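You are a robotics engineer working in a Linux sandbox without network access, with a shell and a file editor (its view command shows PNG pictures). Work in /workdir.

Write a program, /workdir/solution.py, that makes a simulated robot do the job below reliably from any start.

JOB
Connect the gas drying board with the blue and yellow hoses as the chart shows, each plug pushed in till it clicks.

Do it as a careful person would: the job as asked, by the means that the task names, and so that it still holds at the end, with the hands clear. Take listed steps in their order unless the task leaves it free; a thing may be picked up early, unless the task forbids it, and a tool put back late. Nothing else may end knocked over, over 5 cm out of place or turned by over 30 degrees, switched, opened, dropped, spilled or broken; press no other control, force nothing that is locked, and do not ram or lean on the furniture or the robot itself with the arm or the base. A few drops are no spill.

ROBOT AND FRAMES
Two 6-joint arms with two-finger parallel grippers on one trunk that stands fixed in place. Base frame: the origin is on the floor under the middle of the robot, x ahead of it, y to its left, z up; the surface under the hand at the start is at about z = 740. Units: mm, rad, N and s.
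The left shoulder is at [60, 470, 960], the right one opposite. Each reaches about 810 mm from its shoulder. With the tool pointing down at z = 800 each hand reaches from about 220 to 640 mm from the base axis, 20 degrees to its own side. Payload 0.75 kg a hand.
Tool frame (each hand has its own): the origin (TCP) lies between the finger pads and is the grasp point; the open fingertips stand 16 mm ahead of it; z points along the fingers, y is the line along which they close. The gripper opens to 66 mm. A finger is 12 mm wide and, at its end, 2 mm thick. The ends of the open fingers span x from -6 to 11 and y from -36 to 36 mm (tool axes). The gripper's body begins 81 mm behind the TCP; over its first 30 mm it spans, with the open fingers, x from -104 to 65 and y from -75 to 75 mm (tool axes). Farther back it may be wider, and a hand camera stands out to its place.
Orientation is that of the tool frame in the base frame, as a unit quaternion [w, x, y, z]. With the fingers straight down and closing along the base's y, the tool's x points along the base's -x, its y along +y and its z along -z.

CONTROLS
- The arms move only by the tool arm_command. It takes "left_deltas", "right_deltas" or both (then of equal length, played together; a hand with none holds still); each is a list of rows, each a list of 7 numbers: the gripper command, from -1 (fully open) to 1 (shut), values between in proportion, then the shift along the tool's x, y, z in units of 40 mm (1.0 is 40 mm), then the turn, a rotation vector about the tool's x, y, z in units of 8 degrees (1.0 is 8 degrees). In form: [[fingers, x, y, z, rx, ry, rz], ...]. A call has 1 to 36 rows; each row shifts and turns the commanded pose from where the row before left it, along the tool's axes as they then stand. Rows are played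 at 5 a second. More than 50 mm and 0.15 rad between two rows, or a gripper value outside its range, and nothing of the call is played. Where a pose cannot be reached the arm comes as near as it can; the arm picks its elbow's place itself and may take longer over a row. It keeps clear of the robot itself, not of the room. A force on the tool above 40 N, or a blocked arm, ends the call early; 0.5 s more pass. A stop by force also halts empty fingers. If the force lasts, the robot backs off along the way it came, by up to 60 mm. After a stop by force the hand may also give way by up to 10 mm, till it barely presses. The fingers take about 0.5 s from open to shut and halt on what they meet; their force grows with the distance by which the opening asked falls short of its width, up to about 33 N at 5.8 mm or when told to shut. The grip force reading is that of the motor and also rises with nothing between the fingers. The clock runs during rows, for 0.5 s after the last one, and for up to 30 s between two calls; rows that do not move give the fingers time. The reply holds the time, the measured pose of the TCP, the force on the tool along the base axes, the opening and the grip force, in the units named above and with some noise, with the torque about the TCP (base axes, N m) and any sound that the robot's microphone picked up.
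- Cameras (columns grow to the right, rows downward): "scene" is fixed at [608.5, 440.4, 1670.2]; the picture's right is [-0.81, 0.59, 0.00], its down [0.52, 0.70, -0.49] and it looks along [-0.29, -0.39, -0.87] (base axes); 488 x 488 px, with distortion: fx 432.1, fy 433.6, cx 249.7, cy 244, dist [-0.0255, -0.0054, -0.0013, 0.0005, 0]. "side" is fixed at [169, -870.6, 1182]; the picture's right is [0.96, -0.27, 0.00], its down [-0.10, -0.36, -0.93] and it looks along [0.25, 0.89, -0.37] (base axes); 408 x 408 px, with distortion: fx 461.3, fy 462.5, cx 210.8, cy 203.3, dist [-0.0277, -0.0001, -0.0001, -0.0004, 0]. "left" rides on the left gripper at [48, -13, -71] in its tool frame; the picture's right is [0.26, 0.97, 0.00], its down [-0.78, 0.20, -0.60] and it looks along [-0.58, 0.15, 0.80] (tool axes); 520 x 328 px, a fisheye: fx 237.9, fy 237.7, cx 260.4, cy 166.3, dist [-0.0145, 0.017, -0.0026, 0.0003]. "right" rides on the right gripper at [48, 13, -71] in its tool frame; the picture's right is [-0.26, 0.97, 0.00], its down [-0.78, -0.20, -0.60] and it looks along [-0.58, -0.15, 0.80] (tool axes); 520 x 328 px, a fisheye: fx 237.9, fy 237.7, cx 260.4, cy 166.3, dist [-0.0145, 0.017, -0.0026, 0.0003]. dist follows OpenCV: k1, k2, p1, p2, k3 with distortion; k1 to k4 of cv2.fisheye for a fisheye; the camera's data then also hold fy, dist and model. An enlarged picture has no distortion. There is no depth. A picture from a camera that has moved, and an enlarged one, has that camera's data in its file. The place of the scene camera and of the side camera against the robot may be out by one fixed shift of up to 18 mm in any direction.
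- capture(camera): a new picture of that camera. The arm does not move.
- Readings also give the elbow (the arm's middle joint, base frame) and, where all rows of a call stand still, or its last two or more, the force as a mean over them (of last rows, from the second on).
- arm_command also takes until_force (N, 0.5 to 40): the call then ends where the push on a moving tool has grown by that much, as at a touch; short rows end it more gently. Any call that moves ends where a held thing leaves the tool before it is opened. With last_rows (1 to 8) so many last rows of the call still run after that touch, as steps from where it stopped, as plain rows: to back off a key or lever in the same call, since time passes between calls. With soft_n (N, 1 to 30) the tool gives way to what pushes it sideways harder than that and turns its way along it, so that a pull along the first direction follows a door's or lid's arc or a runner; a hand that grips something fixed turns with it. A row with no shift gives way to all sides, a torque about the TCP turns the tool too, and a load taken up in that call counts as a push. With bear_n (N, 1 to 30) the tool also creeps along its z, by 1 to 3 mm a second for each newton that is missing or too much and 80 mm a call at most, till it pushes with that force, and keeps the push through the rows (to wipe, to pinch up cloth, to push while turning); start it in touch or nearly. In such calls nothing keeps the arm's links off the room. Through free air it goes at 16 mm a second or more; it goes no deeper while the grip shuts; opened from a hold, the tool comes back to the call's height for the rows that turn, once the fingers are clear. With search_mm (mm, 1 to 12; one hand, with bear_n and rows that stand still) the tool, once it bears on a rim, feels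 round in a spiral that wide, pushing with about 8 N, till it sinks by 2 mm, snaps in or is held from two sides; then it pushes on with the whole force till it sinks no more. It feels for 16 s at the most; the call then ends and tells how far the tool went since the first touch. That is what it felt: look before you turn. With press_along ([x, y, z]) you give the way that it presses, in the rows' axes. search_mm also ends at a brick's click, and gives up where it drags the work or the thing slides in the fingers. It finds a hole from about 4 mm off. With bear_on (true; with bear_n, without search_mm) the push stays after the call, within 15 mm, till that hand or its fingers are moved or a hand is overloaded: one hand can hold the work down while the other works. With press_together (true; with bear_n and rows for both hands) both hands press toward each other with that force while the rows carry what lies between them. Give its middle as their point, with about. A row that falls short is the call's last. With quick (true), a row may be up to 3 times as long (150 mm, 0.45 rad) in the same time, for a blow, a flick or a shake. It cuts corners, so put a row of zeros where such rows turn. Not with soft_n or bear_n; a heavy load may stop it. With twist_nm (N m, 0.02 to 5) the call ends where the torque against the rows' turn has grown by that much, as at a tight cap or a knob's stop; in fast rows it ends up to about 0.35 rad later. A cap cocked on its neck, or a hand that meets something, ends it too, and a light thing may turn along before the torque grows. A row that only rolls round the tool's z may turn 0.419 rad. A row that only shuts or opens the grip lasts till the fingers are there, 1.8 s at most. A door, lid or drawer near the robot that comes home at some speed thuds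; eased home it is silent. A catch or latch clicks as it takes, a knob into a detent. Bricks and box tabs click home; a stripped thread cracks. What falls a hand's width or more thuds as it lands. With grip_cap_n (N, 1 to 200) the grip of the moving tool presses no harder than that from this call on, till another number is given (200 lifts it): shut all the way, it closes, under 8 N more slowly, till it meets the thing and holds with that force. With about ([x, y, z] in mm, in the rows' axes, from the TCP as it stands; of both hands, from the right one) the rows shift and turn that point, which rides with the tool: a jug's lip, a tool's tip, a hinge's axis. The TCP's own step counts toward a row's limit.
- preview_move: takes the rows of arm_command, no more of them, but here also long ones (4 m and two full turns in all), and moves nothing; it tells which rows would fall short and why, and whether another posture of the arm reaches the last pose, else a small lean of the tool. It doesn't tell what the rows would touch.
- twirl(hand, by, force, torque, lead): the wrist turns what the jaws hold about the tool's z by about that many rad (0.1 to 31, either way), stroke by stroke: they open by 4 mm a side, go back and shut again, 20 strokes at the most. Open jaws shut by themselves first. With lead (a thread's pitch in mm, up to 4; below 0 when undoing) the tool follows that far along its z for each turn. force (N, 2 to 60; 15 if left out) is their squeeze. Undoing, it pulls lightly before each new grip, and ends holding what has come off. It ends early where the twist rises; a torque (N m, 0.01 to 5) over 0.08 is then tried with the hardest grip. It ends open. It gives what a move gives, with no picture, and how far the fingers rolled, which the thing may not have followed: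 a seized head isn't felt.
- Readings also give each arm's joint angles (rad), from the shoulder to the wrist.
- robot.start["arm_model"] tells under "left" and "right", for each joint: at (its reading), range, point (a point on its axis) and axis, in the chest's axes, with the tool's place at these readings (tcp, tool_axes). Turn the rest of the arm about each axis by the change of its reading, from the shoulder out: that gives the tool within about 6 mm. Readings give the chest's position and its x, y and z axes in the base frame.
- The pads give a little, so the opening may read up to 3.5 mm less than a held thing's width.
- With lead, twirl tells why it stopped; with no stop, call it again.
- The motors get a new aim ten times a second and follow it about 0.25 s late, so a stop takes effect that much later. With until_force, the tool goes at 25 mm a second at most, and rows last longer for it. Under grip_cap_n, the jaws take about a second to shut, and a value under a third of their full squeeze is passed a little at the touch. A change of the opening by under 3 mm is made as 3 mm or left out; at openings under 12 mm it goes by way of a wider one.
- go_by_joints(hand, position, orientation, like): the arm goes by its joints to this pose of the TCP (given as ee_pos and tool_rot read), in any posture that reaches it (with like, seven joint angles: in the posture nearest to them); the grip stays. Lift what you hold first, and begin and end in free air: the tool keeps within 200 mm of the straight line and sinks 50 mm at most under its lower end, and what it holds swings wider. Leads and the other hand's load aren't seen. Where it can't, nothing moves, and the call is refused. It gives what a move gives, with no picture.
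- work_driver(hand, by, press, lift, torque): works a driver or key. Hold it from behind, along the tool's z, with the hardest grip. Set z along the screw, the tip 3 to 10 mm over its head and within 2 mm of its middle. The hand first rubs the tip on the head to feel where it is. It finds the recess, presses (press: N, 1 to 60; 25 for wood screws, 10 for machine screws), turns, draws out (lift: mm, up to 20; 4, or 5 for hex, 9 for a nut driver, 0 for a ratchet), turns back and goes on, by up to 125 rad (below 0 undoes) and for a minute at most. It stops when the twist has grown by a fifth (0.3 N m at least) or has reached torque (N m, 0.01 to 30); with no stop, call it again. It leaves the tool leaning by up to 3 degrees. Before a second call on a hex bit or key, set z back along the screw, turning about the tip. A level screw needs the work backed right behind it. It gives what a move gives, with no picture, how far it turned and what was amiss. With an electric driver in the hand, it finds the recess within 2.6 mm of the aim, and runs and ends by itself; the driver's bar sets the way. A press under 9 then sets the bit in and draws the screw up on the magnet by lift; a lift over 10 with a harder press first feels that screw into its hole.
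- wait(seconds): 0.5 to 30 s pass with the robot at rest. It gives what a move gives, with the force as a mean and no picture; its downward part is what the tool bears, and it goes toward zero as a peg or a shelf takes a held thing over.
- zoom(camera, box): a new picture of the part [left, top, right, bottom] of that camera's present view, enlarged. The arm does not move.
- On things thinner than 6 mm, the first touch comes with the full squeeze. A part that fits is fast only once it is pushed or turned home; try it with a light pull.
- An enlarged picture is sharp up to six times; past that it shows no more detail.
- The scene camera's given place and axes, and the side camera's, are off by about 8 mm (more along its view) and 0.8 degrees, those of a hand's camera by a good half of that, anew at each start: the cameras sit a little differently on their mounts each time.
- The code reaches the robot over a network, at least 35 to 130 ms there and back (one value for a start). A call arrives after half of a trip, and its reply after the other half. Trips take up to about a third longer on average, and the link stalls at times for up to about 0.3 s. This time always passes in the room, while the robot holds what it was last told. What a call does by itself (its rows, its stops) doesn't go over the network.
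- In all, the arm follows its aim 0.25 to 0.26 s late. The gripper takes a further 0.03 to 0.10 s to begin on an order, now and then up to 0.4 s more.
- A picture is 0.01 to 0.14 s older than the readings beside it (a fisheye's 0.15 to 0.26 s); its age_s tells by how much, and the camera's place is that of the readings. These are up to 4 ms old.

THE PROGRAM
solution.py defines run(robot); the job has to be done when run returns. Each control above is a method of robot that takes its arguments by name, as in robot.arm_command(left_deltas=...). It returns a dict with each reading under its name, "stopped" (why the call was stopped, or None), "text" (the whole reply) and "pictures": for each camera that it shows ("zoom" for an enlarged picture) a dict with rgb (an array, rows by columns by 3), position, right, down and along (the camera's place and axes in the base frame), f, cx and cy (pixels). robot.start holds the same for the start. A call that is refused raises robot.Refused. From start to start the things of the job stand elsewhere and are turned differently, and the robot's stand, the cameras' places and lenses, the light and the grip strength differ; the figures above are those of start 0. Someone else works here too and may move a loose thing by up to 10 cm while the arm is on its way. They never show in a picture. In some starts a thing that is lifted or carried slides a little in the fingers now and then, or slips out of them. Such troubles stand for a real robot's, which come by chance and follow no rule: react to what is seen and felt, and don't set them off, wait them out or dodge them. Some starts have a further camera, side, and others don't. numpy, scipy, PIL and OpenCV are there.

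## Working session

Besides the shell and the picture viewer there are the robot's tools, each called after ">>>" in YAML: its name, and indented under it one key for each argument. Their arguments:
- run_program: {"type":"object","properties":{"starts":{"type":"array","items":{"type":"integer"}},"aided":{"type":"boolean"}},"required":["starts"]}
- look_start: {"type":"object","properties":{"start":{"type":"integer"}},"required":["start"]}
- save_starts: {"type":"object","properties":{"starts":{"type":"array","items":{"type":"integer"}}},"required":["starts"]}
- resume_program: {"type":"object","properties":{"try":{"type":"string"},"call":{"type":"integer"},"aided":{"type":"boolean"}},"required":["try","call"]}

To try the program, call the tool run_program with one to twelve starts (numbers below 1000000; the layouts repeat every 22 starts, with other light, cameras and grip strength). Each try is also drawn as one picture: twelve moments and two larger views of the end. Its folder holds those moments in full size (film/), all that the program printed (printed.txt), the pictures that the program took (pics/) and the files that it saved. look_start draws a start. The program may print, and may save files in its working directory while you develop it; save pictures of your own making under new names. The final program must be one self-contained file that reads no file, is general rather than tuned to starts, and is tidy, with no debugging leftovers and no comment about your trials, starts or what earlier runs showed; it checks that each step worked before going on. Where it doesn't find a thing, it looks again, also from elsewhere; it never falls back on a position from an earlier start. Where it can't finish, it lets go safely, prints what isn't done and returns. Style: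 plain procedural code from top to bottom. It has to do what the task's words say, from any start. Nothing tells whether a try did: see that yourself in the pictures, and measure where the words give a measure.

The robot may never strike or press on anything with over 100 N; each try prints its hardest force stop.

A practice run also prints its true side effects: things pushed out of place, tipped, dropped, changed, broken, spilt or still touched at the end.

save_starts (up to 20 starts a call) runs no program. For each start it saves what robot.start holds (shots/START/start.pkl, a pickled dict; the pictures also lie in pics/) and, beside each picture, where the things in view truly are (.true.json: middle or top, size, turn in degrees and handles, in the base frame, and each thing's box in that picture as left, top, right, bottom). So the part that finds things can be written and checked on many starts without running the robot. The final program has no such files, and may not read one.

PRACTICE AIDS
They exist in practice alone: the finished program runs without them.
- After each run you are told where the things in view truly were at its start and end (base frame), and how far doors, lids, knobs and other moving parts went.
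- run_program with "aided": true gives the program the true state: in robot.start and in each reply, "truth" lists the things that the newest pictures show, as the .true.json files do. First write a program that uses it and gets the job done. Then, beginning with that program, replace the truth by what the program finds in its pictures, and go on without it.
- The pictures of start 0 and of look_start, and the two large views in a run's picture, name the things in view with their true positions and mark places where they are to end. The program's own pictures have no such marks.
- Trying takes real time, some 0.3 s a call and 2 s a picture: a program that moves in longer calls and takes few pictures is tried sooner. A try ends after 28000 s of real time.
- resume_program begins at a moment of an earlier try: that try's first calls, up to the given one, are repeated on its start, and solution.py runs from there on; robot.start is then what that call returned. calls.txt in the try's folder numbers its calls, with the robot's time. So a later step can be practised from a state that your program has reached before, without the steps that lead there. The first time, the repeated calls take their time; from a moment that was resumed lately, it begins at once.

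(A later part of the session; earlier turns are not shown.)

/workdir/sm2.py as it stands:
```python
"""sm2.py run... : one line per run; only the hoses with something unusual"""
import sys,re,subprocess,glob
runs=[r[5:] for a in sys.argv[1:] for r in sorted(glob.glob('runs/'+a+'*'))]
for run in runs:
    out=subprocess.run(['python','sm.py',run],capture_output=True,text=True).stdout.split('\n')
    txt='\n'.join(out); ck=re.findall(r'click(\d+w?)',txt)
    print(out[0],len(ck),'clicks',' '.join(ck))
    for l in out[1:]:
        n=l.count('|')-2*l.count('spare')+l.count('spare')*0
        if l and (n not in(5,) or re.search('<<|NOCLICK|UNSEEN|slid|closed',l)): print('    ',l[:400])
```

>>> run_program:
  starts: [112,113,114,115,116,117,118,119,120,121,122,130]

```text
start 112: the program ran to its end; ended at 986 s after 543 calls; force stops 0; side effects: none; picture: runs/038_start112/film.png
truly, at the start (base frame, mm): blue gas hose middle [329.0, 407.0, 743.0]; blue hose plug middle [329.0, 309.0, 747.0], turned -173.0 degrees; blue hose plug middle [368.0, 317.0, 747.0], turned 16.0 degrees; blue gas hose middle [383.0, -316.0, 743.0]; blue hose plug middle [335.0, -230.0, 747.0], turned 21.0 degrees; blue hose plug middle [373.0, -218.0, 747.0], turned -165.0 degrees; blue gas hose middle [481.0, 388.0, 743.0]; blue hose plug middle [495.0, 290.0, 747.0], turned -165.0 degrees; blue hose plug middle [530.0, 305.0, 747.0], turned 20.0 degrees; blue gas hose middle [600.0, -342.0, 743.0]; blue hose plug middle [569.0, -249.0, 747.0], turned 10.0 degrees; blue hose plug middle [609.0, -244.0, 747.0], turned -177.0 degrees; blue gas hose middle [625.0, 392.0, 743.0]; blue hose plug middle [633.0, 294.0, 747.0], turned -168.0 degrees; blue hose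 plug middle [671.0, 306.0, 747.0], turned 21.0 degrees; yellow gas hose middle [416.0, 396.0, 747.0]
truly, at the end (base frame, mm): blue gas hose middle [531.0, 80.0, 874.0]; blue hose plug middle [447.0, 63.0, 800.0], turned 26.0 degrees; blue hose plug middle [542.0, 146.0, 855.0], turned 178.0 degrees; blue gas hose middle [523.0, -22.0, 871.0]; blue hose plug middle [443.0, 7.0, 800.0], turned 160.0 degrees; blue hose plug middle [527.0, -88.0, 855.0], turned -3.0 degrees; blue gas hose middle [562.0, 38.0, 869.0]; blue hose plug middle [540.0, 112.0, 855.0], turned 169.0 degrees; blue hose plug middle [529.0, -54.0, 855.0], turned -3.0 degrees; blue gas hose middle [472.0, -93.0, 850.0]; blue hose plug middle [436.0, -83.0, 800.0], turned -7.0 degrees; blue hose plug middle [441.0, -28.0, 800.0], turned -174.0 degrees; blue gas hose middle [487.0, 171.0, 840.0]; blue hose plug middle [454.0, 186.0, 800.0], turned 179.0 degrees; blue hose plug middle [449.0, 97.0, 800.0], turned 3.0 degrees; yellow gas hose middle [530.0, 127.0, 867.0]

start 113: the program ran to its end; ended at 1728 s after 988 calls; force stops 3, the hardest at 40 N; side effects: none; picture: runs/038_start113/film.png
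truly, at the start (base frame, mm): blue gas hose middle [406.0, 299.0, 743.0]; blue hose plug middle [377.0, 205.0, 747.0], turned 170.0 degrees; blue hose plug middle [417.0, 201.0, 747.0], turned -1.0 degrees; blue gas hose middle [428.0, -399.0, 743.0]; blue hose plug middle [381.0, -312.0, 747.0], turned 20.0 degrees; blue hose plug middle [420.0, -301.0, 747.0], turned -166.0 degrees; blue gas hose middle [547.0, 370.0, 743.0]; blue hose plug middle [530.0, 273.0, 747.0], turned 177.0 degrees; blue hose plug middle [570.0, 274.0, 747.0], turned 6.0 degrees; blue gas hose middle [586.0, -408.0, 743.0]; blue hose plug middle [554.0, -315.0, 747.0], turned 10.0 degrees; blue hose plug middle [594.0, -310.0, 747.0], turned -176.0 degrees; blue gas hose middle [659.0, 347.0, 743.0]; blue hose plug middle [646.0, 250.0, 747.0], turned 179.0 degrees; blue hose plug middle [686.0, 253.0, 747.0], turned 8.0 degrees; yellow gas hose middle [485.0, 355.0, 743.0]
truly, at the end (base frame, mm): blue gas hose middle [585.0, -35.0, 882.0]; blue hose plug middle [538.0, -121.0, 855.0], turned 15.0 degrees; blue hose plug middle [547.0, 45.0, 855.0], turned 171.0 degrees; blue gas hose middle [535.0, -94.0, 868.0]; blue hose plug middle [451.0, -61.0, 800.0], turned 143.0 degrees; blue hose plug middle [536.0, -155.0, 855.0], turned 0.0 degrees; blue gas hose middle [528.0, 61.0, 857.0]; blue hose plug middle [549.0, 79.0, 855.0], turned 175.0 degrees; blue hose plug middle [455.0, -5.0, 800.0], turned -10.0 degrees; blue gas hose middle [487.0, -158.0, 839.0]; blue hose plug middle [446.0, -151.0, 800.0], turned -4.0 degrees; blue hose plug middle [450.0, -95.0, 800.0], turned 176.0 degrees; blue gas hose middle [498.0, 96.0, 819.0]; blue hose plug middle [461.0, 119.0, 800.0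], turned -173.0 degrees; blue hose plug middle [457.0, 29.0, 800.0], turned -12.0 degrees; yellow gas hose middle [535.0, 65.0, 877.0]

start 114: the program ran to its end; ended at 1324 s after 761 calls; force stops 0; side effects: none; picture: runs/038_start114/film.png
truly, at the start (base frame, mm): blue gas hose middle [234.0, 316.0, 742.0]; blue hose plug middle [263.0, 222.0, 747.0], turned -151.0 degrees; blue hose plug middle [298.0, 242.0, 747.0], turned -151.0 degrees; blue gas hose middle [312.0, -423.0, 743.0]; blue hose plug middle [290.0, -327.0, 747.0], turned 4.0 degrees; blue hose plug middle [330.0, -326.0, 747.0], turned 178.0 degrees; blue gas hose middle [442.0, 315.0, 743.0]; blue hose plug middle [432.0, 217.0, 747.0], turned -178.0 degrees; blue hose plug middle [472.0, 222.0, 747.0], turned 11.0 degrees; blue gas hose middle [500.0, -393.0, 743.0]; blue hose plug middle [463.0, -302.0, 747.0], turned 14.0 degrees; blue hose plug middle [502.0, -295.0, 747.0], turned -172.0 degrees; blue gas hose middle [586.0, 353.0, 743.0]; blue hose plug middle [531.0, 271.0, 747.0], turned 153.0 degrees; blue hose plug middle [568.0, 256.0, 747.0], turned -18.0 degrees; yellow gas hose middle [366.0, 316.0, 743.0]
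truly, at the end (base frame, mm): blue gas hose middle [441.0, 99.0, 867.0]; blue hose plug middle [397.0, 51.0, 800.0], turned 38.0 degrees; blue hose plug middle [394.0, 141.0, 800.0], turned 167.0 degrees; blue gas hose middle [445.0, -91.0, 870.0]; blue hose plug middle [401.0, -73.0, 800.0], turned -177.0 degrees; blue hose plug middle [403.0, -129.0, 800.0], turned 1.0 degrees; blue gas hose middle [520.0, -5.0, 924.0]; blue hose plug middle [492.0, -90.0, 855.0], turned 21.0 degrees; blue hose plug middle [486.0, 75.0, 855.0], turned 173.0 degrees; blue gas hose middle [470.0, -102.0, 858.0]; blue hose plug middle [493.0, -125.0, 855.0], turned 2.0 degrees; blue hose plug middle [400.0, -39.0, 800.0], turned -155.0 degrees; blue gas hose middle [467.0, 88.0, 858.0]; blue hose plug middle [485.0, 109.0, 855.0], turned 176.0 degrees; blue hose plug middle [398.0, 17.0, 800.0], turned -9.0 degrees; yellow gas hose middle [411.0, 26.0, 834.0]

start 115: the program ran to its end; ended at 1109 s after 612 calls; force stops 1, the hardest at 40 N; side effects: none; picture: runs/038_start115/film.png
truly, at the start (base frame, mm): blue gas hose middle [393.0, 382.0, 743.0]; blue hose plug middle [377.0, 285.0, 747.0], turned 178.0 degrees; blue hose plug middle [417.0, 287.0, 747.0], turned 7.0 degrees; blue gas hose middle [398.0, -315.0, 743.0]; blue hose plug middle [387.0, -218.0, 747.0], turned -2.0 degrees; blue hose plug middle [427.0, -221.0, 747.0], turned 171.0 degrees; blue gas hose middle [568.0, 392.0, 743.0]; blue hose plug middle [558.0, 294.0, 747.0], turned -179.0 degrees; blue hose plug middle [598.0, 299.0, 747.0], turned 11.0 degrees; blue gas hose middle [567.0, -303.0, 743.0]; blue hose plug middle [538.0, -210.0, 747.0], turned 9.0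 degrees; blue hose plug middle [578.0, -206.0, 747.0], turned -177.0 degrees; blue gas hose middle [662.0, 381.0, 743.0]; blue hose plug middle [657.0, 283.0, 747.0], turned -176.0 degrees; blue hose plug middle [697.0, 289.0, 747.0], turned 13.0 degrees; yellow gas hose middle [467.0, 347.0, 743.0]
truly, at the end (base frame, mm): blue gas hose middle [606.0, 31.0, 904.0]; blue hose plug middle [568.0, -59.0, 855.0], turned 20.0 degrees; blue hose plug middle [558.0, 107.0, 855.0], turned 177.0 degrees; blue gas hose middle [552.0, -30.0, 889.0]; blue hose plug middle [475.0, -9.0, 800.0], turned 155.0 degrees; blue hose plug middle [569.0, -93.0, 855.0], turned 5.0 degrees; blue gas hose middle [527.0, 121.0, 858.0]; blue hose plug middle [556.0, 141.0, 855.0], turned 164.0 degrees; blue hose plug middle [471.0, 46.0, 800.0], turned 0.0 degrees; blue gas hose middle [521.0, -100.0, 844.0]; blue hose plug middle [479.0, -99.0, 800.0], turned 6.0 degrees; blue hose plug middle [476.0, -44.0, 800.0], turned -161.0 degrees; blue gas hose middle [497.0, 161.0, 841.0]; blue hose plug middle [463.0, 170.0, 800.0], turned -163.0 degrees; blue hose plug middle [469.0, 81.0, 800.0], turned 6.0 degrees; yellow gas hose middle [546.0, 121.0, 868.0]

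start 116: the program ran to its end; ended at 997 s after 561 calls; force stops 0; side effects: none; picture: runs/038_start116/film.png
truly, at the start (base frame, mm): blue gas hose middle [304.0, 395.0, 743.0]; blue hose plug middle [298.0, 297.0, 747.0], turned -176.0 degrees; blue hose plug middle [338.0, 302.0, 747.0], turned 13.0 degrees; blue gas hose middle [365.0, -312.0, 743.0]; blue hose plug middle [335.0, -218.0, 747.0], turned 9.0 degrees; blue hose plug middle [375.0, -214.0, 747.0], turned -177.0 degrees; blue gas hose middle [538.0, 365.0, 746.0]; blue hose plug middle [505.0, 278.0, 747.0], turned -28.0 degrees; blue hose plug middle [531.0, 271.0, 748.0], turned -18.0 degrees; blue gas hose middle [513.0, -329.0, 743.0]; blue hose plug middle [497.0, -232.0, 747.0], turned 1.0 degrees; blue hose plug middle [537.0, -233.0, 747.0], turned 174.0 degrees; blue gas hose middle [579.0, 392.0, 743.0]; blue hose plug middle [557.0, 296.0, 747.0], turned 175.0 degrees; blue hose plug middle [597.0, 295.0, 747.0], turned 3.0 degrees; yellow gas hose middle [429.0, 361.0, 743.0]
truly, at the end (base frame, mm): blue gas hose middle [516.0, 68.0, 884.0]; blue hose plug middle [437.0, 43.0, 800.0], turned 21.0 degrees; blue hose plug middle [527.0, 132.0, 855.0], turned -170.0 degrees; blue gas hose middle [484.0, -84.0, 865.0]; blue hose plug middle [437.0, -47.0, 800.0], turned 144.0 degrees; blue hose plug middle [436.0, -103.0, 800.0], turned 1.0 degrees; blue gas hose middle [569.0, 21.0, 907.0]; blue hose plug middle [527.0, 98.0, 855.0], turned -18.0 degrees; blue hose plug middle [527.0, -68.0, 855.0], turned -156.0 degrees; blue gas hose middle [514.0, -74.0, 860.0]; blue hose plug middle [526.0, -102.0, 855.0], turned -1.0 degrees; blue hose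 plug middle [437.0, -13.0, 800.0], turned -138.0 degrees; blue gas hose middle [473.0, 150.0, 846.0]; blue hose plug middle [437.0, 167.0, 801.0], turned 177.0 degrees; blue hose plug middle [437.0, 77.0, 800.0], turned 1.0 degrees; yellow gas hose middle [509.0, 112.0, 882.0]

start 117: the program ran to its end; ended at 1253 s after 698 calls; force stops 0; side effects: none; picture: runs/038_start117/film.png
truly, at the start (base frame, mm): blue gas hose middle [307.0, 450.0, 743.0]; blue hose plug middle [254.0, 365.0, 747.0], turned -16.0 degrees; blue hose plug middle [293.0, 354.0, 747.0], turned -19.0 degrees; blue gas hose middle [332.0, -249.0, 745.0]; blue hose plug middle [276.0, -165.0, 747.0], turned 22.0 degrees; blue hose plug middle [312.0, -157.0, 747.0], turned 24.0 degrees; blue gas hose middle [469.0, 487.0, 743.0]; blue hose plug middle [444.0, 392.0, 747.0], turned 172.0 degrees; blue hose plug middle [484.0, 390.0, 747.0], turned 1.0 degrees; blue gas hose middle [475.0, -238.0, 743.0]; blue hose plug middle [439.0, -147.0, 747.0], turned 13.0 degrees; blue hose plug middle [478.0, -140.0, 747.0], turned -173.0 degrees; blue gas hose middle [615.0, 493.0, 743.0]; blue hose plug middle [590.0, 397.0, 747.0], turned 172.0 degrees; blue hose plug middle [630.0, 395.0, 747.0], turned 2.0 degrees; yellow gas hose middle [410.0, 489.0, 745.0]
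truly, at the end (base frame, mm): blue gas hose middle [435.0, 250.0, 857.0]; blue hose plug middle [396.0, 283.0, 800.0], turned 11.0 degrees; blue hose plug middle [398.0, 193.0, 800.0], turned 178.0 degrees; blue gas hose middle [451.0, 32.0, 849.0]; blue hose plug middle [400.0, 69.0, 800.0], turned 11.0 degrees; blue hose plug middle [401.0, 13.0, 800.0], turned -179.0 degrees; blue gas hose middle [504.0, 140.0, 866.0]; blue hose plug middle [487.0, 215.0, 855.0], turned 154.0 degrees; blue hose plug middle [490.0, 49.0, 855.0], turned 54.0 degrees; blue gas hose middle [478.0, 46.0, 860.0]; blue hose plug middle [490.0, 15.0, 855.0], turned 24.0 degrees; blue hose plug middle [399.0, 103.0, 800.0], turned -147.0 degrees; blue gas hose middle [458.0, 232.0, 844.0]; blue hose plug middle [487.0, 249.0, 856.0], turned -176.0 degrees; blue hose plug middle [398.0, 159.0, 800.0], turned 19.0 degrees; yellow gas hose middle [446.0, 177.0, 855.0]

start 118: the program ran to its end; ended at 1056 s after 566 calls; force stops 0; side effects: none; picture: runs/038_start118/film.png
truly, at the start (base frame, mm): blue gas hose middle [321.0, 451.0, 743.0]; blue hose plug middle [322.0, 352.0, 747.0], turned -172.0 degrees; blue hose plug middle [361.0, 361.0, 747.0], turned 17.0 degrees; blue gas hose middle [325.0, -253.0, 743.0]; blue hose plug middle [311.0, -156.0, 747.0], turned 0.0 degrees; blue hose plug middle [351.0, -158.0, 747.0], turned 174.0 degrees; blue gas hose middle [505.0, 430.0, 743.0]; blue hose plug middle [489.0, 333.0, 747.0], turned 178.0 degrees; blue hose plug middle [529.0, 335.0, 747.0], turned 7.0 degrees; blue gas hose middle [487.0, -283.0, 745.0]; blue hose plug middle [493.0, -184.0, 747.0], turned 168.0 degrees; blue hose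 plug middle [532.0, -196.0, 747.0], turned 165.0 degrees; blue gas hose middle [673.0, 418.0, 743.0]; blue hose plug middle [656.0, 321.0, 747.0], turned 177.0 degrees; blue hose plug middle [696.0, 323.0, 747.0], turned 6.0 degrees; yellow gas hose middle [423.0, 418.0, 743.0]
truly, at the end (base frame, mm): blue gas hose middle [505.0, 144.0, 856.0]; blue hose plug middle [415.0, 121.0, 800.0], turned 44.0 degrees; blue hose plug middle [515.0, 198.0, 855.0], turned 177.0 degrees; blue gas hose middle [441.0, -2.0, 873.0]; blue hose plug middle [403.0, 31.0, 800.0], turned 153.0 degrees; blue hose plug middle [396.0, -24.0, 800.0], turned -8.0 degrees; blue gas hose middle [525.0, 91.0, 867.0]; blue hose plug middle [511.0, 164.0, 855.0], turned 172.0 degrees; blue hose plug middle [490.0, -1.0, 855.0], turned -9.0 degrees; blue gas hose middle [468.0, -11.0, 858.0]; blue hose plug middle [485.0, -34.0, 855.0], turned -8.0 degrees; blue hose plug middle [407.0, 65.0, 800.0], turned -160.0 degrees; blue gas hose middle [463.0, 200.0, 844.0]; blue hose plug middle [419.0, 154.0, 800.0], turned -170.0 degrees; blue hose plug middle [430.0, 244.0, 800.0], turned -14.0 degrees; yellow gas hose middle [466.0, 121.0, 849.0]

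start 119: the program ran to its end; ended at 944 s after 522 calls; force stops 0; side effects: none; picture: runs/038_start119/film.png
truly, at the start (base frame, mm): blue gas hose middle [308.0, 336.0, 743.0]; blue hose plug middle [261.0, 249.0, 747.0], turned 159.0 degrees; blue hose plug middle [299.0, 238.0, 747.0], turned -8.0 degrees; blue gas hose middle [316.0, -364.0, 743.0]; blue hose plug middle [260.0, -284.0, 747.0], turned 26.0 degrees; blue hose plug middle [297.0, -268.0, 747.0], turned -160.0 degrees; blue gas hose middle [445.0, 356.0, 743.0]; blue hose plug middle [450.0, 258.0, 747.0], turned -170.0 degrees; blue hose plug middle [489.0, 268.0, 747.0], turned 19.0 degrees; blue gas hose middle [477.0, -383.0, 743.0]; blue hose plug middle [463.0, -286.0, 747.0], turned -1.0 degrees; blue hose plug middle [503.0, -289.0, 747.0], turned 173.0 degrees; blue gas hose middle [542.0, 329.0, 743.0]; blue hose plug middle [562.0, 233.0, 747.0], turned -161.0 degrees; blue hose plug middle [599.0, 249.0, 747.0], turned 28.0 degrees; yellow gas hose middle [371.0, 359.0, 755.0]
truly, at the end (base frame, mm): blue gas hose middle [395.0, 94.0, 867.0]; blue hose plug middle [352.0, 46.0, 800.0], turned 17.0 degrees; blue hose plug middle [348.0, 136.0, 800.0], turned -180.0 degrees; blue gas hose middle [398.0, -104.0, 874.0]; blue hose plug middle [356.0, -78.0, 800.0], turned 153.0 degrees; blue hose plug middle [358.0, -134.0, 800.0], turned 2.0 degrees; blue gas hose middle [476.0, 0.0, 875.0]; blue hose plug middle [441.0, 70.0, 855.0], turned 176.0 degrees; blue hose plug middle [447.0, -95.0, 855.0], turned -9.0 degrees; blue gas hose middle [417.0, -101.0, 853.0]; blue hose plug middle [448.0, -130.0, 855.0], turned 3.0 degrees; blue hose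 plug middle [355.0, -44.0, 800.0], turned -173.0 degrees; blue gas hose middle [422.0, 84.0, 858.0]; blue hose plug middle [440.0, 104.0, 855.0], turned 180.0 degrees; blue hose plug middle [353.0, 12.0, 800.0], turned -8.0 degrees; yellow gas hose middle [365.0, 23.0, 834.0]

start 120: the program ran to its end; ended at 915 s after 510 calls; force stops 0; side effects: none; picture: runs/038_start120/film.png
truly, at the start (base frame, mm): blue gas hose middle [247.0, 331.0, 743.0]; blue hose plug middle [278.0, 237.0, 747.0], turned -150.0 degrees; blue hose plug middle [313.0, 257.0, 747.0], turned -151.0 degrees; blue gas hose middle [319.0, -402.0, 743.0]; blue hose plug middle [277.0, -312.0, 747.0], turned 16.0 degrees; blue hose plug middle [316.0, -303.0, 747.0], turned -170.0 degrees; blue gas hose middle [494.0, 323.0, 743.0]; blue hose plug middle [457.0, 232.0, 747.0], turned 164.0 degrees; blue hose plug middle [496.0, 225.0, 747.0], turned -6.0 degrees; blue gas hose middle [480.0, -400.0, 743.0]; blue hose plug middle [436.0, -312.0, 747.0], turned 18.0 degrees; blue hose plug middle [474.0, -302.0, 747.0], turned -168.0 degrees; blue gas hose middle [604.0, 337.0, 743.0]; blue hose plug middle [563.0, 247.0, 747.0], turned 163.0 degrees; blue hose plug middle [603.0, 238.0, 747.0], turned -8.0 degrees; yellow gas hose middle [372.0, 333.0, 743.0]
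truly, at the end (base frame, mm): blue gas hose middle [406.0, 107.0, 867.0]; blue hose plug middle [362.0, 59.0, 800.0], turned 33.0 degrees; blue hose plug middle [359.0, 149.0, 800.0], turned 168.0 degrees; blue gas hose middle [411.0, -94.0, 873.0]; blue hose plug middle [367.0, -65.0, 800.0], turned 156.0 degrees; blue hose plug middle [369.0, -121.0, 800.0], turned 3.0 degrees; blue gas hose middle [489.0, 14.0, 877.0]; blue hose plug middle [451.0, 84.0, 855.0], turned -172.0 degrees; blue hose plug middle [458.0, -82.0, 855.0], turned -23.0 degrees; blue gas hose middle [447.0, -87.0, 860.0]; blue hose plug middle [459.0, -116.0, 855.0], turned 6.0 degrees; blue hose plug middle [366.0, -31.0, 800.0], turned -129.0 degrees; blue gas hose middle [432.0, 98.0, 858.0]; blue hose plug middle [450.0, 118.0, 855.0], turned -169.0 degrees; blue hose plug middle [364.0, 25.0, 800.0], turned -10.0 degrees; yellow gas hose middle [379.0, 38.0, 834.0]

start 121: the program ran to its end; ended at 1017 s after 561 calls; force stops 0; side effects: none; picture: runs/038_start121/film.png
truly, at the start (base frame, mm): blue gas hose middle [304.0, 407.0, 743.0]; blue hose plug middle [311.0, 309.0, 747.0], turned -169.0 degrees; blue hose plug middle [350.0, 320.0, 747.0], turned 21.0 degrees; blue gas hose middle [375.0, -264.0, 743.0]; blue hose plug middle [318.0, -184.0, 747.0], turned 27.0 degrees; blue hose plug middle [354.0, -168.0, 747.0], turned -159.0 degrees; blue gas hose middle [554.0, 382.0, 743.0]; blue hose plug middle [498.0, 301.0, 747.0], turned 152.0 degrees; blue hose plug middle [534.0, 285.0, 747.0], turned -19.0 degrees; blue gas hose middle [539.0, -345.0, 743.0]; blue hose plug middle [518.0, -248.0, 747.0], turned 3.0 degrees; blue hose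 plug middle [558.0, -248.0, 747.0], turned 177.0 degrees; blue gas hose middle [631.0, 385.0, 743.0]; blue hose plug middle [613.0, 289.0, 747.0], turned 177.0 degrees; blue hose plug middle [653.0, 290.0, 747.0], turned 6.0 degrees; yellow gas hose middle [424.0, 407.0, 743.0]
truly, at the end (base frame, mm): blue gas hose middle [529.0, 64.0, 874.0]; blue hose plug middle [446.0, 40.0, 800.0], turned 21.0 degrees; blue hose plug middle [533.0, 131.0, 855.0], turned 178.0 degrees; blue gas hose middle [489.0, -74.0, 874.0]; blue hose plug middle [447.0, -50.0, 800.0], turned 156.0 degrees; blue hose plug middle [448.0, -106.0, 801.0], turned 3.0 degrees; blue gas hose middle [566.0, 25.0, 871.0]; blue hose plug middle [534.0, 97.0, 855.0], turned 174.0 degrees; blue hose plug middle [538.0, -69.0, 855.0], turned -7.0 degrees; blue gas hose middle [491.0, -59.0, 842.0]; blue hose plug middle [538.0, -103.0, 855.0], turned 1.0 degrees; blue hose plug middle [447.0, -16.0, 800.0], turned -170.0 degrees; blue gas hose middle [478.0, 152.0, 834.0]; blue hose plug middle [443.0, 164.0, 800.0], turned -176.0 degrees; blue hose plug middle [445.0, 74.0, 800.0], turned 0.0 degrees; yellow gas hose middle [530.0, 97.0, 864.0]

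start 122: the program ran to its end; ended at 991 s after 557 calls; force stops 0; side effects: none; picture: runs/038_start122/film.png
truly, at the start (base frame, mm): blue gas hose middle [327.0, 285.0, 743.0]; blue hose plug middle [315.0, 188.0, 747.0], turned 180.0 degrees; blue hose plug middle [355.0, 191.0, 747.0], turned 9.0 degrees; blue gas hose middle [348.0, -348.0, 743.0]; blue hose plug middle [303.0, -260.0, 747.0], turned -169.0 degrees; blue hose plug middle [347.0, -249.0, 747.0], turned -174.0 degrees; blue gas hose middle [525.0, 324.0, 745.0]; blue hose plug middle [502.0, 229.0, 747.0], turned -11.0 degrees; blue hose plug middle [539.0, 228.0, 747.0], turned -3.0 degrees; blue gas hose middle [465.0, -354.0, 743.0]; blue hose plug middle [507.0, -265.0, 747.0], turned -34.0 degrees; blue hose plug middle [539.0, -289.0, 747.0], turned 140.0 degrees; blue gas hose middle [664.0, 342.0, 743.0]; blue hose plug middle [603.0, 265.0, 747.0], turned 148.0 degrees; blue hose plug middle [638.0, 247.0, 747.0], turned -23.0 degrees; yellow gas hose middle [484.0, 303.0, 743.0]
truly, at the end (base frame, mm): blue gas hose middle [519.0, 12.0, 873.0]; blue hose plug middle [435.0, -8.0, 800.0], turned 6.0 degrees; blue hose plug middle [528.0, 78.0, 855.0], turned 177.0 degrees; blue gas hose middle [474.0, -135.0, 870.0]; blue hose plug middle [432.0, -98.0, 800.0], turned 138.0 degrees; blue hose plug middle [429.0, -154.0, 800.0], turned -3.0 degrees; blue gas hose middle [556.0, -29.0, 872.0]; blue hose plug middle [526.0, 44.0, 855.0], turned -177.0 degrees; blue hose plug middle [521.0, -122.0, 855.0], turned -25.0 degrees; blue gas hose middle [475.0, -146.0, 857.0]; blue hose plug middle [520.0, -156.0, 855.0], turned -2.0 degrees; blue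 hose plug middle [433.0, -64.0, 800.0], turned 166.0 degrees; blue gas hose middle [481.0, 94.0, 843.0]; blue hose plug middle [438.0, 116.0, 800.0], turned -167.0 degrees; blue hose plug middle [436.0, 26.0, 800.0], turned -12.0 degrees; yellow gas hose middle [494.0, 39.0, 886.0]

start 130: the program ran to its end; ended at 959 s after 514 calls; force stops 1, the hardest at 40 N; side effects: none; picture: runs/038_start130/film.png
truly, at the start (base frame, mm): blue gas hose middle [343.0, 377.0, 743.0]; blue hose plug middle [321.0, 281.0, 747.0], turned 174.0 degrees; blue hose plug middle [361.0, 280.0, 747.0], turned 3.0 degrees; blue gas hose middle [373.0, -305.0, 743.0]; blue hose plug middle [327.0, -218.0, 747.0], turned 19.0 degrees; blue hose plug middle [365.0, -207.0, 747.0], turned -167.0 degrees; blue gas hose middle [494.0, 392.0, 743.0]; blue hose plug middle [486.0, 294.0, 747.0], turned -178.0 degrees; blue hose plug middle [526.0, 298.0, 747.0], turned 11.0 degrees; blue gas hose middle [545.0, -301.0, 743.0]; blue hose plug middle [500.0, -213.0, 747.0], turned 18.0 degrees; blue hose plug middle [539.0, -202.0, 747.0], turned -168.0 degrees; blue gas hose middle [684.0, 379.0, 743.0]; blue hose plug middle [650.0, 287.0, 747.0], turned 167.0 degrees; blue hose plug middle [689.0, 281.0, 747.0], turned -4.0 degrees; yellow gas hose middle [410.0, 390.0, 743.0]
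truly, at the end (base frame, mm): blue gas hose middle [488.0, 91.0, 874.0]; blue hose plug middle [411.0, 54.0, 800.0], turned 43.0 degrees; blue hose plug middle [482.0, 159.0, 855.0], turned 168.0 degrees; blue gas hose middle [463.0, -56.0, 882.0]; blue hose plug middle [428.0, -34.0, 800.0], turned 158.0 degrees; blue hose plug middle [439.0, -89.0, 800.0], turned 12.0 degrees; blue gas hose middle [532.0, 60.0, 873.0]; blue hose plug middle [488.0, 125.0, 855.0], turned -180.0 degrees; blue hose plug middle [521.0, -37.0, 855.0], turned 7.0 degrees; blue gas hose middle [479.0, -39.0, 865.0]; blue hose plug middle [527.0, -71.0, 855.0], turned 12.0 degrees; blue hose plug middle [421.0, -1.0, 800.0], turned -156.0 degrees; blue gas hose middle [423.0, 170.0, 839.0]; blue hose plug middle [387.0, 176.0, 800.0], turned -154.0 degrees; blue hose plug middle [404.0, 88.0, 800.0], turned 3.0 degrees; yellow gas hose middle [453.0, 112.0, 897.0]
```

```bash
cd /workdir; python sm2.py 038 | sed 's/ slid@[0-9]*([^)]*)//g' | cut -c1-420; cat runs/038*/printed.txt | head; python - <<'E'
import glob,numpy as np
H=[]
for f in sorted(glob.glob('runs/038*/notes.txt')):
    h=[(l.split()[0],' '.join(l.split()[2:-1]),float(l.split()[-1])) for l in open(f) if 'HEIGHT' in l]
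    v=np.array([x[2] for x in h]); H+=list(v)
    print(f[5:-10],len(v),round(np.median(v),2),[x for x in h if x[2]>-12.2 or x[2]<-14])
print(np.percentile(H,[1,10,50,90,99]).round(2))
E
```

```text
## 038_start112  16 clicks 22 18w 18w 18w 18w 18w 18w 18w 22 18w 18w 22w 22 18w 22 18w
     220 METER OUT SILICA IN:  |220 |233l |246lr click18w |263l click18w out22.44 |284l click22 |303
     304 AIR A METER IN:  |304 |318l |331lr click18w |348l click18w |369
     432 FILTER OUT OUTLET OVEN:  |432 |451r |464lr click18w out40.31 |489lr click22 |511r click18w |530
## 038_start113  19 clicks 18w 18w 18w 22 18w 18w 18w 18w 18w 18w 18w 18w 25w 22w 18w 18w 18w 18w 22w
     30 SILICA OUT SIEVE IN:  |30 |44l |58lr |64lr click18w |81l click18w |100
     171 AIR B CARBON IN:  |171 <<183blockblocked>> |183 UNSEEN@202 |202l |210l |218l |226l |234l |242l |250l |264lr <<265STOPPat 40 N>> |267lr <<268STOPPat 40 N>> |270lr <<271STOPPat 40 N>> |273lr noboard@276 noboard@278 NOCLICK noboard@296 noboard@299 UNSEEN@303 NOCLICK noboard@319 UNSEEN@319 |319lr
     695 AIR A METER IN:  |695 |711l |724lr click18w |746l click18w |768 <<781 seen CARBON OUT [0. 0. 0. 0. 0.]>>
     781 CARBON OUT OUTLET CELL:  |781 out8.43 |793r |805lr click25w out56.94 |829lr click22w |849r click18w out6.45 |870r click18w out9.66 |890r click18w |908
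## 038_start114  23 clicks 18w 18w 18w 18w 18w 18w 18w 18w 18w 22 18w 22 18w 22w 18w 22w 18w 18w 22 18w 18w 18w 22
     30 SILICA OUT SIEVE IN:  |30 |45l |57lr click18w out22.78 |79lr |91lr click18w |111l click18w out19.65 |131l click18w out27.46 |150l click18w out |172l click18w |188
     321 METER OUT SILICA IN:  |321 |339l |352lr |363lr click18w |381l click22 out20.85 |403l click18w out18.52 |425l click22w out14.88 |449l click18w |464
     465 SIEVE OUT FILTER IN:  |465 |479r |493lr click22w out |515lr |529lr click18w |549r click18w out11.99 |573r click22 |591
     592 FILTER OUT OUTLET OVEN:  |592 |605r |618lr |626lr click18w |651r click18w |675
     676 AIR A METER IN:  |676 |689l |703lr click18w |719l click22 |746
## 038_start115  17 clicks 18w 18w 18w 18w 18w 18w 22w 22 18w 18w 18w 22w 18w 18w 18w 18w 18w
     30 SILICA OUT SIEVE IN:  |30 |44l |57lr click18w out30.05 |77lr click18w out28.61 |97lr click18w |116l |124l click18w |141
     142 CARBON OUT OUTLET CELL:  |142 |157r |170lr click18w |188r |201r click18w |227
     228 AIR B CARBON IN:  |228 |245l |258lr click22w <<279STOPPat 40 N>> out-10.98 |283l click22 |306
     504 FILTER OUT OUTLET OVEN:  |504 |518r |531lr click18w |556r click18w out11.08 |578r click18w |599
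## 038_start116  15 clicks 18w 18w 18w 18w 22 18w 22 18w 18w 18w 18w 18w 18w 18w 22
     30 SILICA OUT SIEVE IN:  |30 |50l |62lr |68lr click18w out28.42 |88lr click18w |108l click18w |127
     464 FILTER OUT OUTLET OVEN:  |464 |476r |488lr click18w |506r |520r click22 |546
## 038_start117  17 clicks 18w 28 18w 25w 18w 18w 18w 18 22 18w 18w 22 22 18w 18w 18w 18w
     30 SILICA OUT SIEVE IN:  |30 |43l |56lr click18w out36.35 |76lr click28 noboard@97 out27.04 |103lr noboard@115 |115lr click18w out34.71 |137lr noboard@151 |153l |165l
     275 AIR B CARBON IN:  |275 |289l |302lr click18 |319r spare |333 out15.88 |345l |359l click22 |377
## 038_start118  14 clicks 18w 22 18w 22 22w 22 22w 18w 22 22w 18w 18w 18w 18w
     158 AIR B CARBON IN:  |158 |171l |184lr click22w |206r spare |223 out16.42 |235l |243l click22 |262
## 038_start119  14 clicks 18w 18w 22w 22 18w 18w 18w 18w 18w 22 18w 18w 22 22
## 038_start120  14 clicks 18w 18w 18w 18w 18w 22 18w 18w 18 18w 18w 18w 18w 22w
     30 SILICA OUT SIEVE IN:  |30 |43l |55lr click18w |72l click18w |91
## 038_start121  15 clicks 18 18w 22 18w 18w 22w 18w 25w 18 18w 18w 18w 18w 22 18w
     322 AIR A METER IN:  |322 |341l |355lr click18 |372l click18w out11.82 |396l click18w noboard@410 |413
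     414 SIEVE OUT FILTER IN:  |414 |429r |442lr click18w |460r click18w UNSEEN@477 |480
## 038_start122  15 clicks 22 18w 18w 18w 18w 22 18w 18 18w 18w 18w 22w 18w 22 22
     95 CARBON OUT OUTLET CELL:  |95 |109r |123lr |131lr click18w |151r click18w |170
     171 AIR B CARBON IN:  |171 |186l |199lr click18w out30.56 |221lr click22 |239l click18w |263
     331 SIEVE OUT FILTER IN:  |331 |344r |357lr |363lr click18w |382r click18w |400
     468 AIR A METER IN:  |468 |487l |500lr click22 |518l click22 |544
## 038_start130  14 clicks 18w 18w 18w 18w 22 18w 22 18w 18w 18w 18w 18w 18w 18w
     154 AIR B CARBON IN:  |154 |167l |181lr click22 <<201STOPPat 40 N>> out |205l click18w |228
     295 SIEVE OUT FILTER IN:  |295 |309r |321lr click18w |344r click18w UNSEEN@362 |365
     432 AIR A METER IN:  |432 |445l |458lr click18w |477l click18w |499
038_start112 16 -12.45 [('278', 'SILICA IN', -11.13), ('411', 'FILTER IN', -11.7), ('483', 'FILTER OUT', -11.26)]
038_start113 19 -12.21 [('97', 'SILICA OUT', -11.85), ('545', 'SILICA IN', -12.04), ('616', 'SIEVE OUT', -11.87), ('662', 'FILTER OUT', -11.74), ('765', 'AIR A', -12.02), ('823', 'CARBON OUT', -11.21), ('864', 'OUTLET CELL', -11.54), ('884', 'OUTLET CELL', -11.56), ('905', 'OUTLET CELL', -11.99)]
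038_start114 21 -11.97 [('74', 'SIEVE IN', -11.29), ('125', 'SILICA OUT', -11.5), ('144', 'SILICA OUT', -11.01), ('166', 'SILICA OUT', -11.13), ('228', 'CARBON OUT', -11.97), ('397', 'SILICA IN', -11.17), ('419', 'SILICA IN', -11.21), ('443', 'SILICA IN', -11.07), ('509', 'FILTER IN', -11.33), ('546', 'FILTER IN', -12.16), ('567', 'SIEVE OUT', -11.21), ('743', 'AIR A', -11.94)]
038_start115 17 -12.23 [('71', 'SIEVE IN', -11.43), ('91', 'SIEVE IN', -11.22), ('185', 'CARBON OUT', -12.05), ('224', 'OUTLET CELL', -12.0), ('275', 'CARBON IN', -11.66), ('500', 'SIEVE OUT', -11.81), ('572', 'OUTLET OVEN', -10.89), ('596', 'OUTLET OVEN', -12.0)]
038_start116 15 -12.71 [('82', 'SIEVE IN', -11.57), ('235', 'CARBON IN', -12.12), ('310', 'METER OUT', -12.05)]
038_start117 16 -12.58 [('70', 'SIEVE IN', -11.27), ('97', 'SIEVE IN', -9.34), ('131', 'SIEVE IN', -10.63), ('423', 'METER OUT', -11.7), ('618', 'SIEVE OUT', -11.85), ('682', 'OUTLET OVEN', -12.11)]
038_start118 14 -12.89 [('307', 'METER OUT', -12.09), ('487', 'SIEVE OUT', -11.87)]
038_start119 14 -12.62 [('296', 'SILICA IN', -12.05), ('504', 'AIR A', -12.19)]
038_start120 14 -12.87 [('88', 'SILICA OUT', -11.81), ('157', 'OUTLET CELL', -12.1)]
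038_start121 14 -12.92 [('390', 'AIR A', -11.7), ('457', 'FILTER IN', -12.07), ('543', 'OUTLET OVEN', -12.03)]
038_start122 15 -12.99 [('73', 'SIEVE IN', -11.93), ('167', 'OUTLET CELL', -11.93), ('215', 'CARBON IN', -11.38), ('379', 'FILTER IN', -14.01), ('515', 'METER IN', -11.83), ('541', 'AIR A', -14.16)]
038_start130 13 -12.64 [('70', 'SIEVE IN', -11.85), ('197', 'CARBON IN', -11.0)]
[-14.   -13.54 -12.58 -11.48 -10.86]
```

```bash
cd /workdir; ls; wc -l src/*.py; cat src/80_insert.py
```

```text
a1.py
calls.py
dbg.py
dbg0.py
dev.py
e1.py
e10.py
e11.py
e12.py
e13.py
e14.py
e15.py
e16.py
e2.py
e3.py
e4.py
e5.py
e6.py
e7.py
e8.py
e9.py
endpics.py
final.py
geo.py
kin.py
lg.py
mk.sh
mkr.sh
mont.py
o1.txt
p1.py
p2.py
p3.py
pics
pics.py
rp.py
runs
shots
sm.py
sm2.py
solution.py
src
src_ctx3
src_ctx4
src_ctx6
src_ok029
src_ok036
start0
t1.py
t10.py
t11.py
t12.py
t13.py
t14.py
t15.py
t16.py
t17.py
t18.py
t19.py
t2.py
t20.py
t21.py
t22.py
t22b.py
t23.py
t24.py
t25.py
t26.py
t27.py
t28.py
t29.py
t3.py
t30.py
t31.py
t32.py
t33.py
t34.py
t35.py
t36.py
t37.py
t38.py
t39.py
t4.py
t40.py
t41.py
t42.py
t43.py
t44.py
t45.py
t46.py
t47.py
t48.py
t49.py
t5.py
t50.py
t51.py
t52.py
t53.py
t54.py
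t55.py
t56.py
t6.py
t7.py
t8.py
t9.py
v
   26 src/00_head.py
  376 src/10_arm.py
  228 src/20_vision.py
  107 src/30_board.py
   74 src/35_calib.py
  115 src/40_plug.py
   95 src/50_room.py
   86 src/60_survey.py
  214 src/70_pick.py
  183 src/80_insert.py
   89 src/85_fallen.py
  248 src/90_job.py
 1841 total
# ---------------------------------------------------------------- plugging in


def socket_place(socket):
    return apply(WORLD["board"], SOCKETS[socket])


def upright(held, tip, azimuth):
    """The tool's pose that has a held plug upright with its tip at this place."""
    return compose((tip - TIP, frame_along(UP, -heading(azimuth))), invert(held))


def socket_approaches(hand, socket, held=GRIP):
    """Azimuths from which this hand can fill a socket as (cost, azimuth), the easiest first."""
    ways = []
    for slant in np.arange(-60, 61, 5) * DEG:
        azimuth = WORLD["place"][2] + slant
        low, high = [posture(hand, *upright(held, socket_place(socket) + z * UP, azimuth)) for z in (-14, 60)]
        if low is not None and high is not None and room_left(hand, low) > 0:
            bend, wrist = low[2] - ARM[hand]["crank"], min(low[4], high[4])
            cost = slant ** 2 + 2 * ramp(-bend, -1.0, -0.45) + ramp(-wrist, -0.6, -0.3)
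            ways.append((cost + ramp(-room_left(hand, low), -8, 0), azimuth))
    return sorted(ways)


def held_tip(hand):
    return apply(ARM[hand]["held"], TIP)


def tip_now(hand):
    return apply(pose_now(hand), held_tip(hand))


def socket_in(view, socket):
    """A socket's place as the arm that took this picture has it."""
    board = sight_board(view)
    note("socket", socket, board is not None)
    return socket_place(socket) if board is None else apply(compose(camera_of(view), board), SOCKETS[socket])


def sight_socket(robot, hand, socket):
    """Look at the held plug and the socket together; gives the socket's place, or None if the plug isn't seen."""
    view = look_at(robot, hand, tip_now(hand), 0.6)
    place = socket_in(view, socket)
    if not holds_plug(hand) or not fit_held(view):
        return None
    note("tip", tip_now(hand) - place)
    return place


STIFFNESS = np.array([70, 240, 240, 60, 60, 9]) * 1000.0
GENTLY = (8, 11, 13, 15)
FIRMLY = (8, 13, 18, 22, 25, 28, 31, 34)
# Heights of a plug's tip over its socket's rim.
IN_HOLE, STANDING, HOME = -2.5, -6.0, -13.0


def command(robot, hand, angles):
    """Take the command straight to these joint readings, wherever the arm itself gets."""
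    step = angles - ARM[hand]["command"]
    return step_on(robot, hand, step, np.abs(step).max() / 0.012, rest=3)


def wiggle(robot, hand):
    """Turn the held plug to and fro about its axis, which frees it and the joints from their friction."""
    (position, frame), pivot = pose_now(hand), tip_now(hand)
    spins = [about_z(4 * DEG * np.sin(phase)) for phase in np.linspace(0, 2 * np.pi, 13)]
    path = [inverse(hand, pivot + spin @ (position - pivot), spin @ frame) for spin in spins]
    if any(q is None for q in path):
        return True
    return play(robot, {hand: ARM[hand]["command"] + np.array(path[1:]) - path[0]}, rest=3)


def bear(robot, hand, place, direction, forces, lowest=-np.inf):
    """Bend the soft joints so that the held plug bears along a socket's axis with one force after another.

    It ends at a click, at the lowest height, or where the nose is not in the hole; then the joints are eased.
    """
    arm, first, clicks = ARM[hand], tip_now(hand), WORLD["clicks"]
    start, slopes, push = arm["command"], jacobian(hand, first), np.zeros(3)
    straight = np.linalg.solve(slopes, np.r_[direction, 0, 0, 0])
    for force in forces:
        felt = arm["force"]
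        push += np.clip(force + felt @ direction, 0, 7) * direction + 0.5 * (felt - np.clip(felt, -2, 2)) * [1, 1, 0]
        gone = (tip_now(hand) - first) @ direction
        played = command(robot, hand, start + gone * straight + slopes[:3].T @ push / STIFFNESS)
        note("bear", force, arm["force"], tip_now(hand) - place, WORLD["clicks"] - clicks)
        if played and force >= 18 and WORLD["clicks"] == clicks and (tip_now(hand) - place)[2] < IN_HOLE:
            played = wiggle(robot, hand)
            note("wiggle", force, arm["force"], tip_now(hand) - place, WORLD["clicks"] - clicks)
        height = (tip_now(hand) - place)[2]
        if not played or WORLD["clicks"] > clicks or height < lowest or (force > 12 and height > IN_HOLE):
            break
    command(robot, hand, arm["read"] + arm["sag"])


def set_in(robot, hand, socket, azimuth):
    """Bring the nose of the held plug down into a socket from above; gives the socket's place, or None."""
    if not line_up(robot, hand, upright(ARM[hand]["held"], socket_place(socket) + 15 * UP, azimuth), -UP):
        return None
    for height, tolerance in ((8, 1.0), (2.5, 0.6)):
        place = sight_socket(robot, hand, socket)
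        if place is None:
            return None
        frame = upright(ARM[hand]["held"], place, azimuth)[1]
        aside = steer(robot, hand, held_tip(hand), place + height * UP, frame, -UP, tolerance)
        note("steer", aside, tip_now(hand) - place)
    if aside > 1.6 or not advance(robot, hand, held_tip(hand), -UP, (tip_now(hand) - place)[2] + 7):
        return None
    note("sunk", tip_now(hand) - place, ARM[hand]["force"])
    return place


def draw_back(robot, hand):
    """Open the fingers a little and draw them back along themselves."""
    grip(robot, hand, 27)
    position, frame = pose_now(hand)
    go(robot, {hand: reach(hand, position - 80 * frame[:, 2], frame)}, speed=20)


def take_standing(robot, hand, socket, depth, azimuth):
    """Take the plug that stands this deep in a socket, from near by; gives the socket's place, or None."""
    position, frame = upright(GRIP, socket_place(socket) + depth * UP, azimuth)
    set_opening(hand, 27)
    if not line_up(robot, hand, (position - 22 * frame[:, 2], frame), frame[:, 2]):
        return None
    place = socket_in(look_at(robot, hand, socket_place(socket), 0.6), socket)
    if steer(robot, hand, GRIP[0], place + depth * UP - TIP, frame, frame[:, 2], 1.0) > 3:
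        return None
    if not close_on_plug(robot, hand, 27):
        return None
    WORLD["standing"] = None
    see_held(robot, hand)
    return place


def regrip(robot, hand, socket, azimuth):
    """Take a new hold of the plug if it stands in the socket; gives the socket's place, or None."""
    place = sight_socket(robot, hand, socket)
    if place is None or (tip_now(hand) - place)[2] > STANDING:
        return None
    WORLD["standing"] = hand, socket, max((tip_now(hand) - place)[2], HOME + 3)
    grip(robot, hand, 27)
    return take_standing(robot, *WORLD["standing"], azimuth)


def stands_proud(robot, hand, socket):
    """Whether a picture shows a gap between the held plug and its socket, as where a hose is caught in there."""
    place = sight_socket(robot, hand, socket)
    if place is None:
        return False
    # A picture is least sure along the line of sight, so the tip is moved along that onto the socket's axis.
    tip, sight = tip_now(hand) - place, tip_now(hand) - camera_now(hand)[0]
    height = tip[2] - sight[2] * (tip[:2] @ sight[:2]) / (sight[:2] @ sight[:2])
    note("HEIGHT", socket, height)
    return height > HOME + 1.3


def draw_out(robot, hand, place):
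    """Pull the held plug out of the socket at this place; tells whether it came."""
    bear(robot, hand, place, UP, FIRMLY)
    note("out", tip_now(hand) - place)
    return (tip_now(hand) - place)[2] > IN_HOLE


def plug_in(robot, hand, socket, azimuth):
    """Push the held plug into a socket from above it; tells whether it clicked home, else it is drawn out again."""
    clicks = WORLD["clicks"]
    place = set_in(robot, hand, socket, azimuth)
    for _ in range(3):
        if place is not None and WORLD["clicks"] == clicks:
            bear(robot, hand, place, -UP, FIRMLY)
            if WORLD["clicks"] == clicks:
                place = regrip(robot, hand, socket, azimuth)
    clicked = WORLD["clicks"] > clicks and holds_plug(hand)
    if clicked and (WORLD["redone"].count(socket) > 2 or not stands_proud(robot, hand, socket)):
        return True
    if place is None or not draw_out(robot, hand, place):
        return clicked
    # Lifted high, the hose comes to lie anew.
    go(robot, {hand: raised(hand, 240)}, speed=22)
    WORLD["redone"].append(socket)
    return False
```

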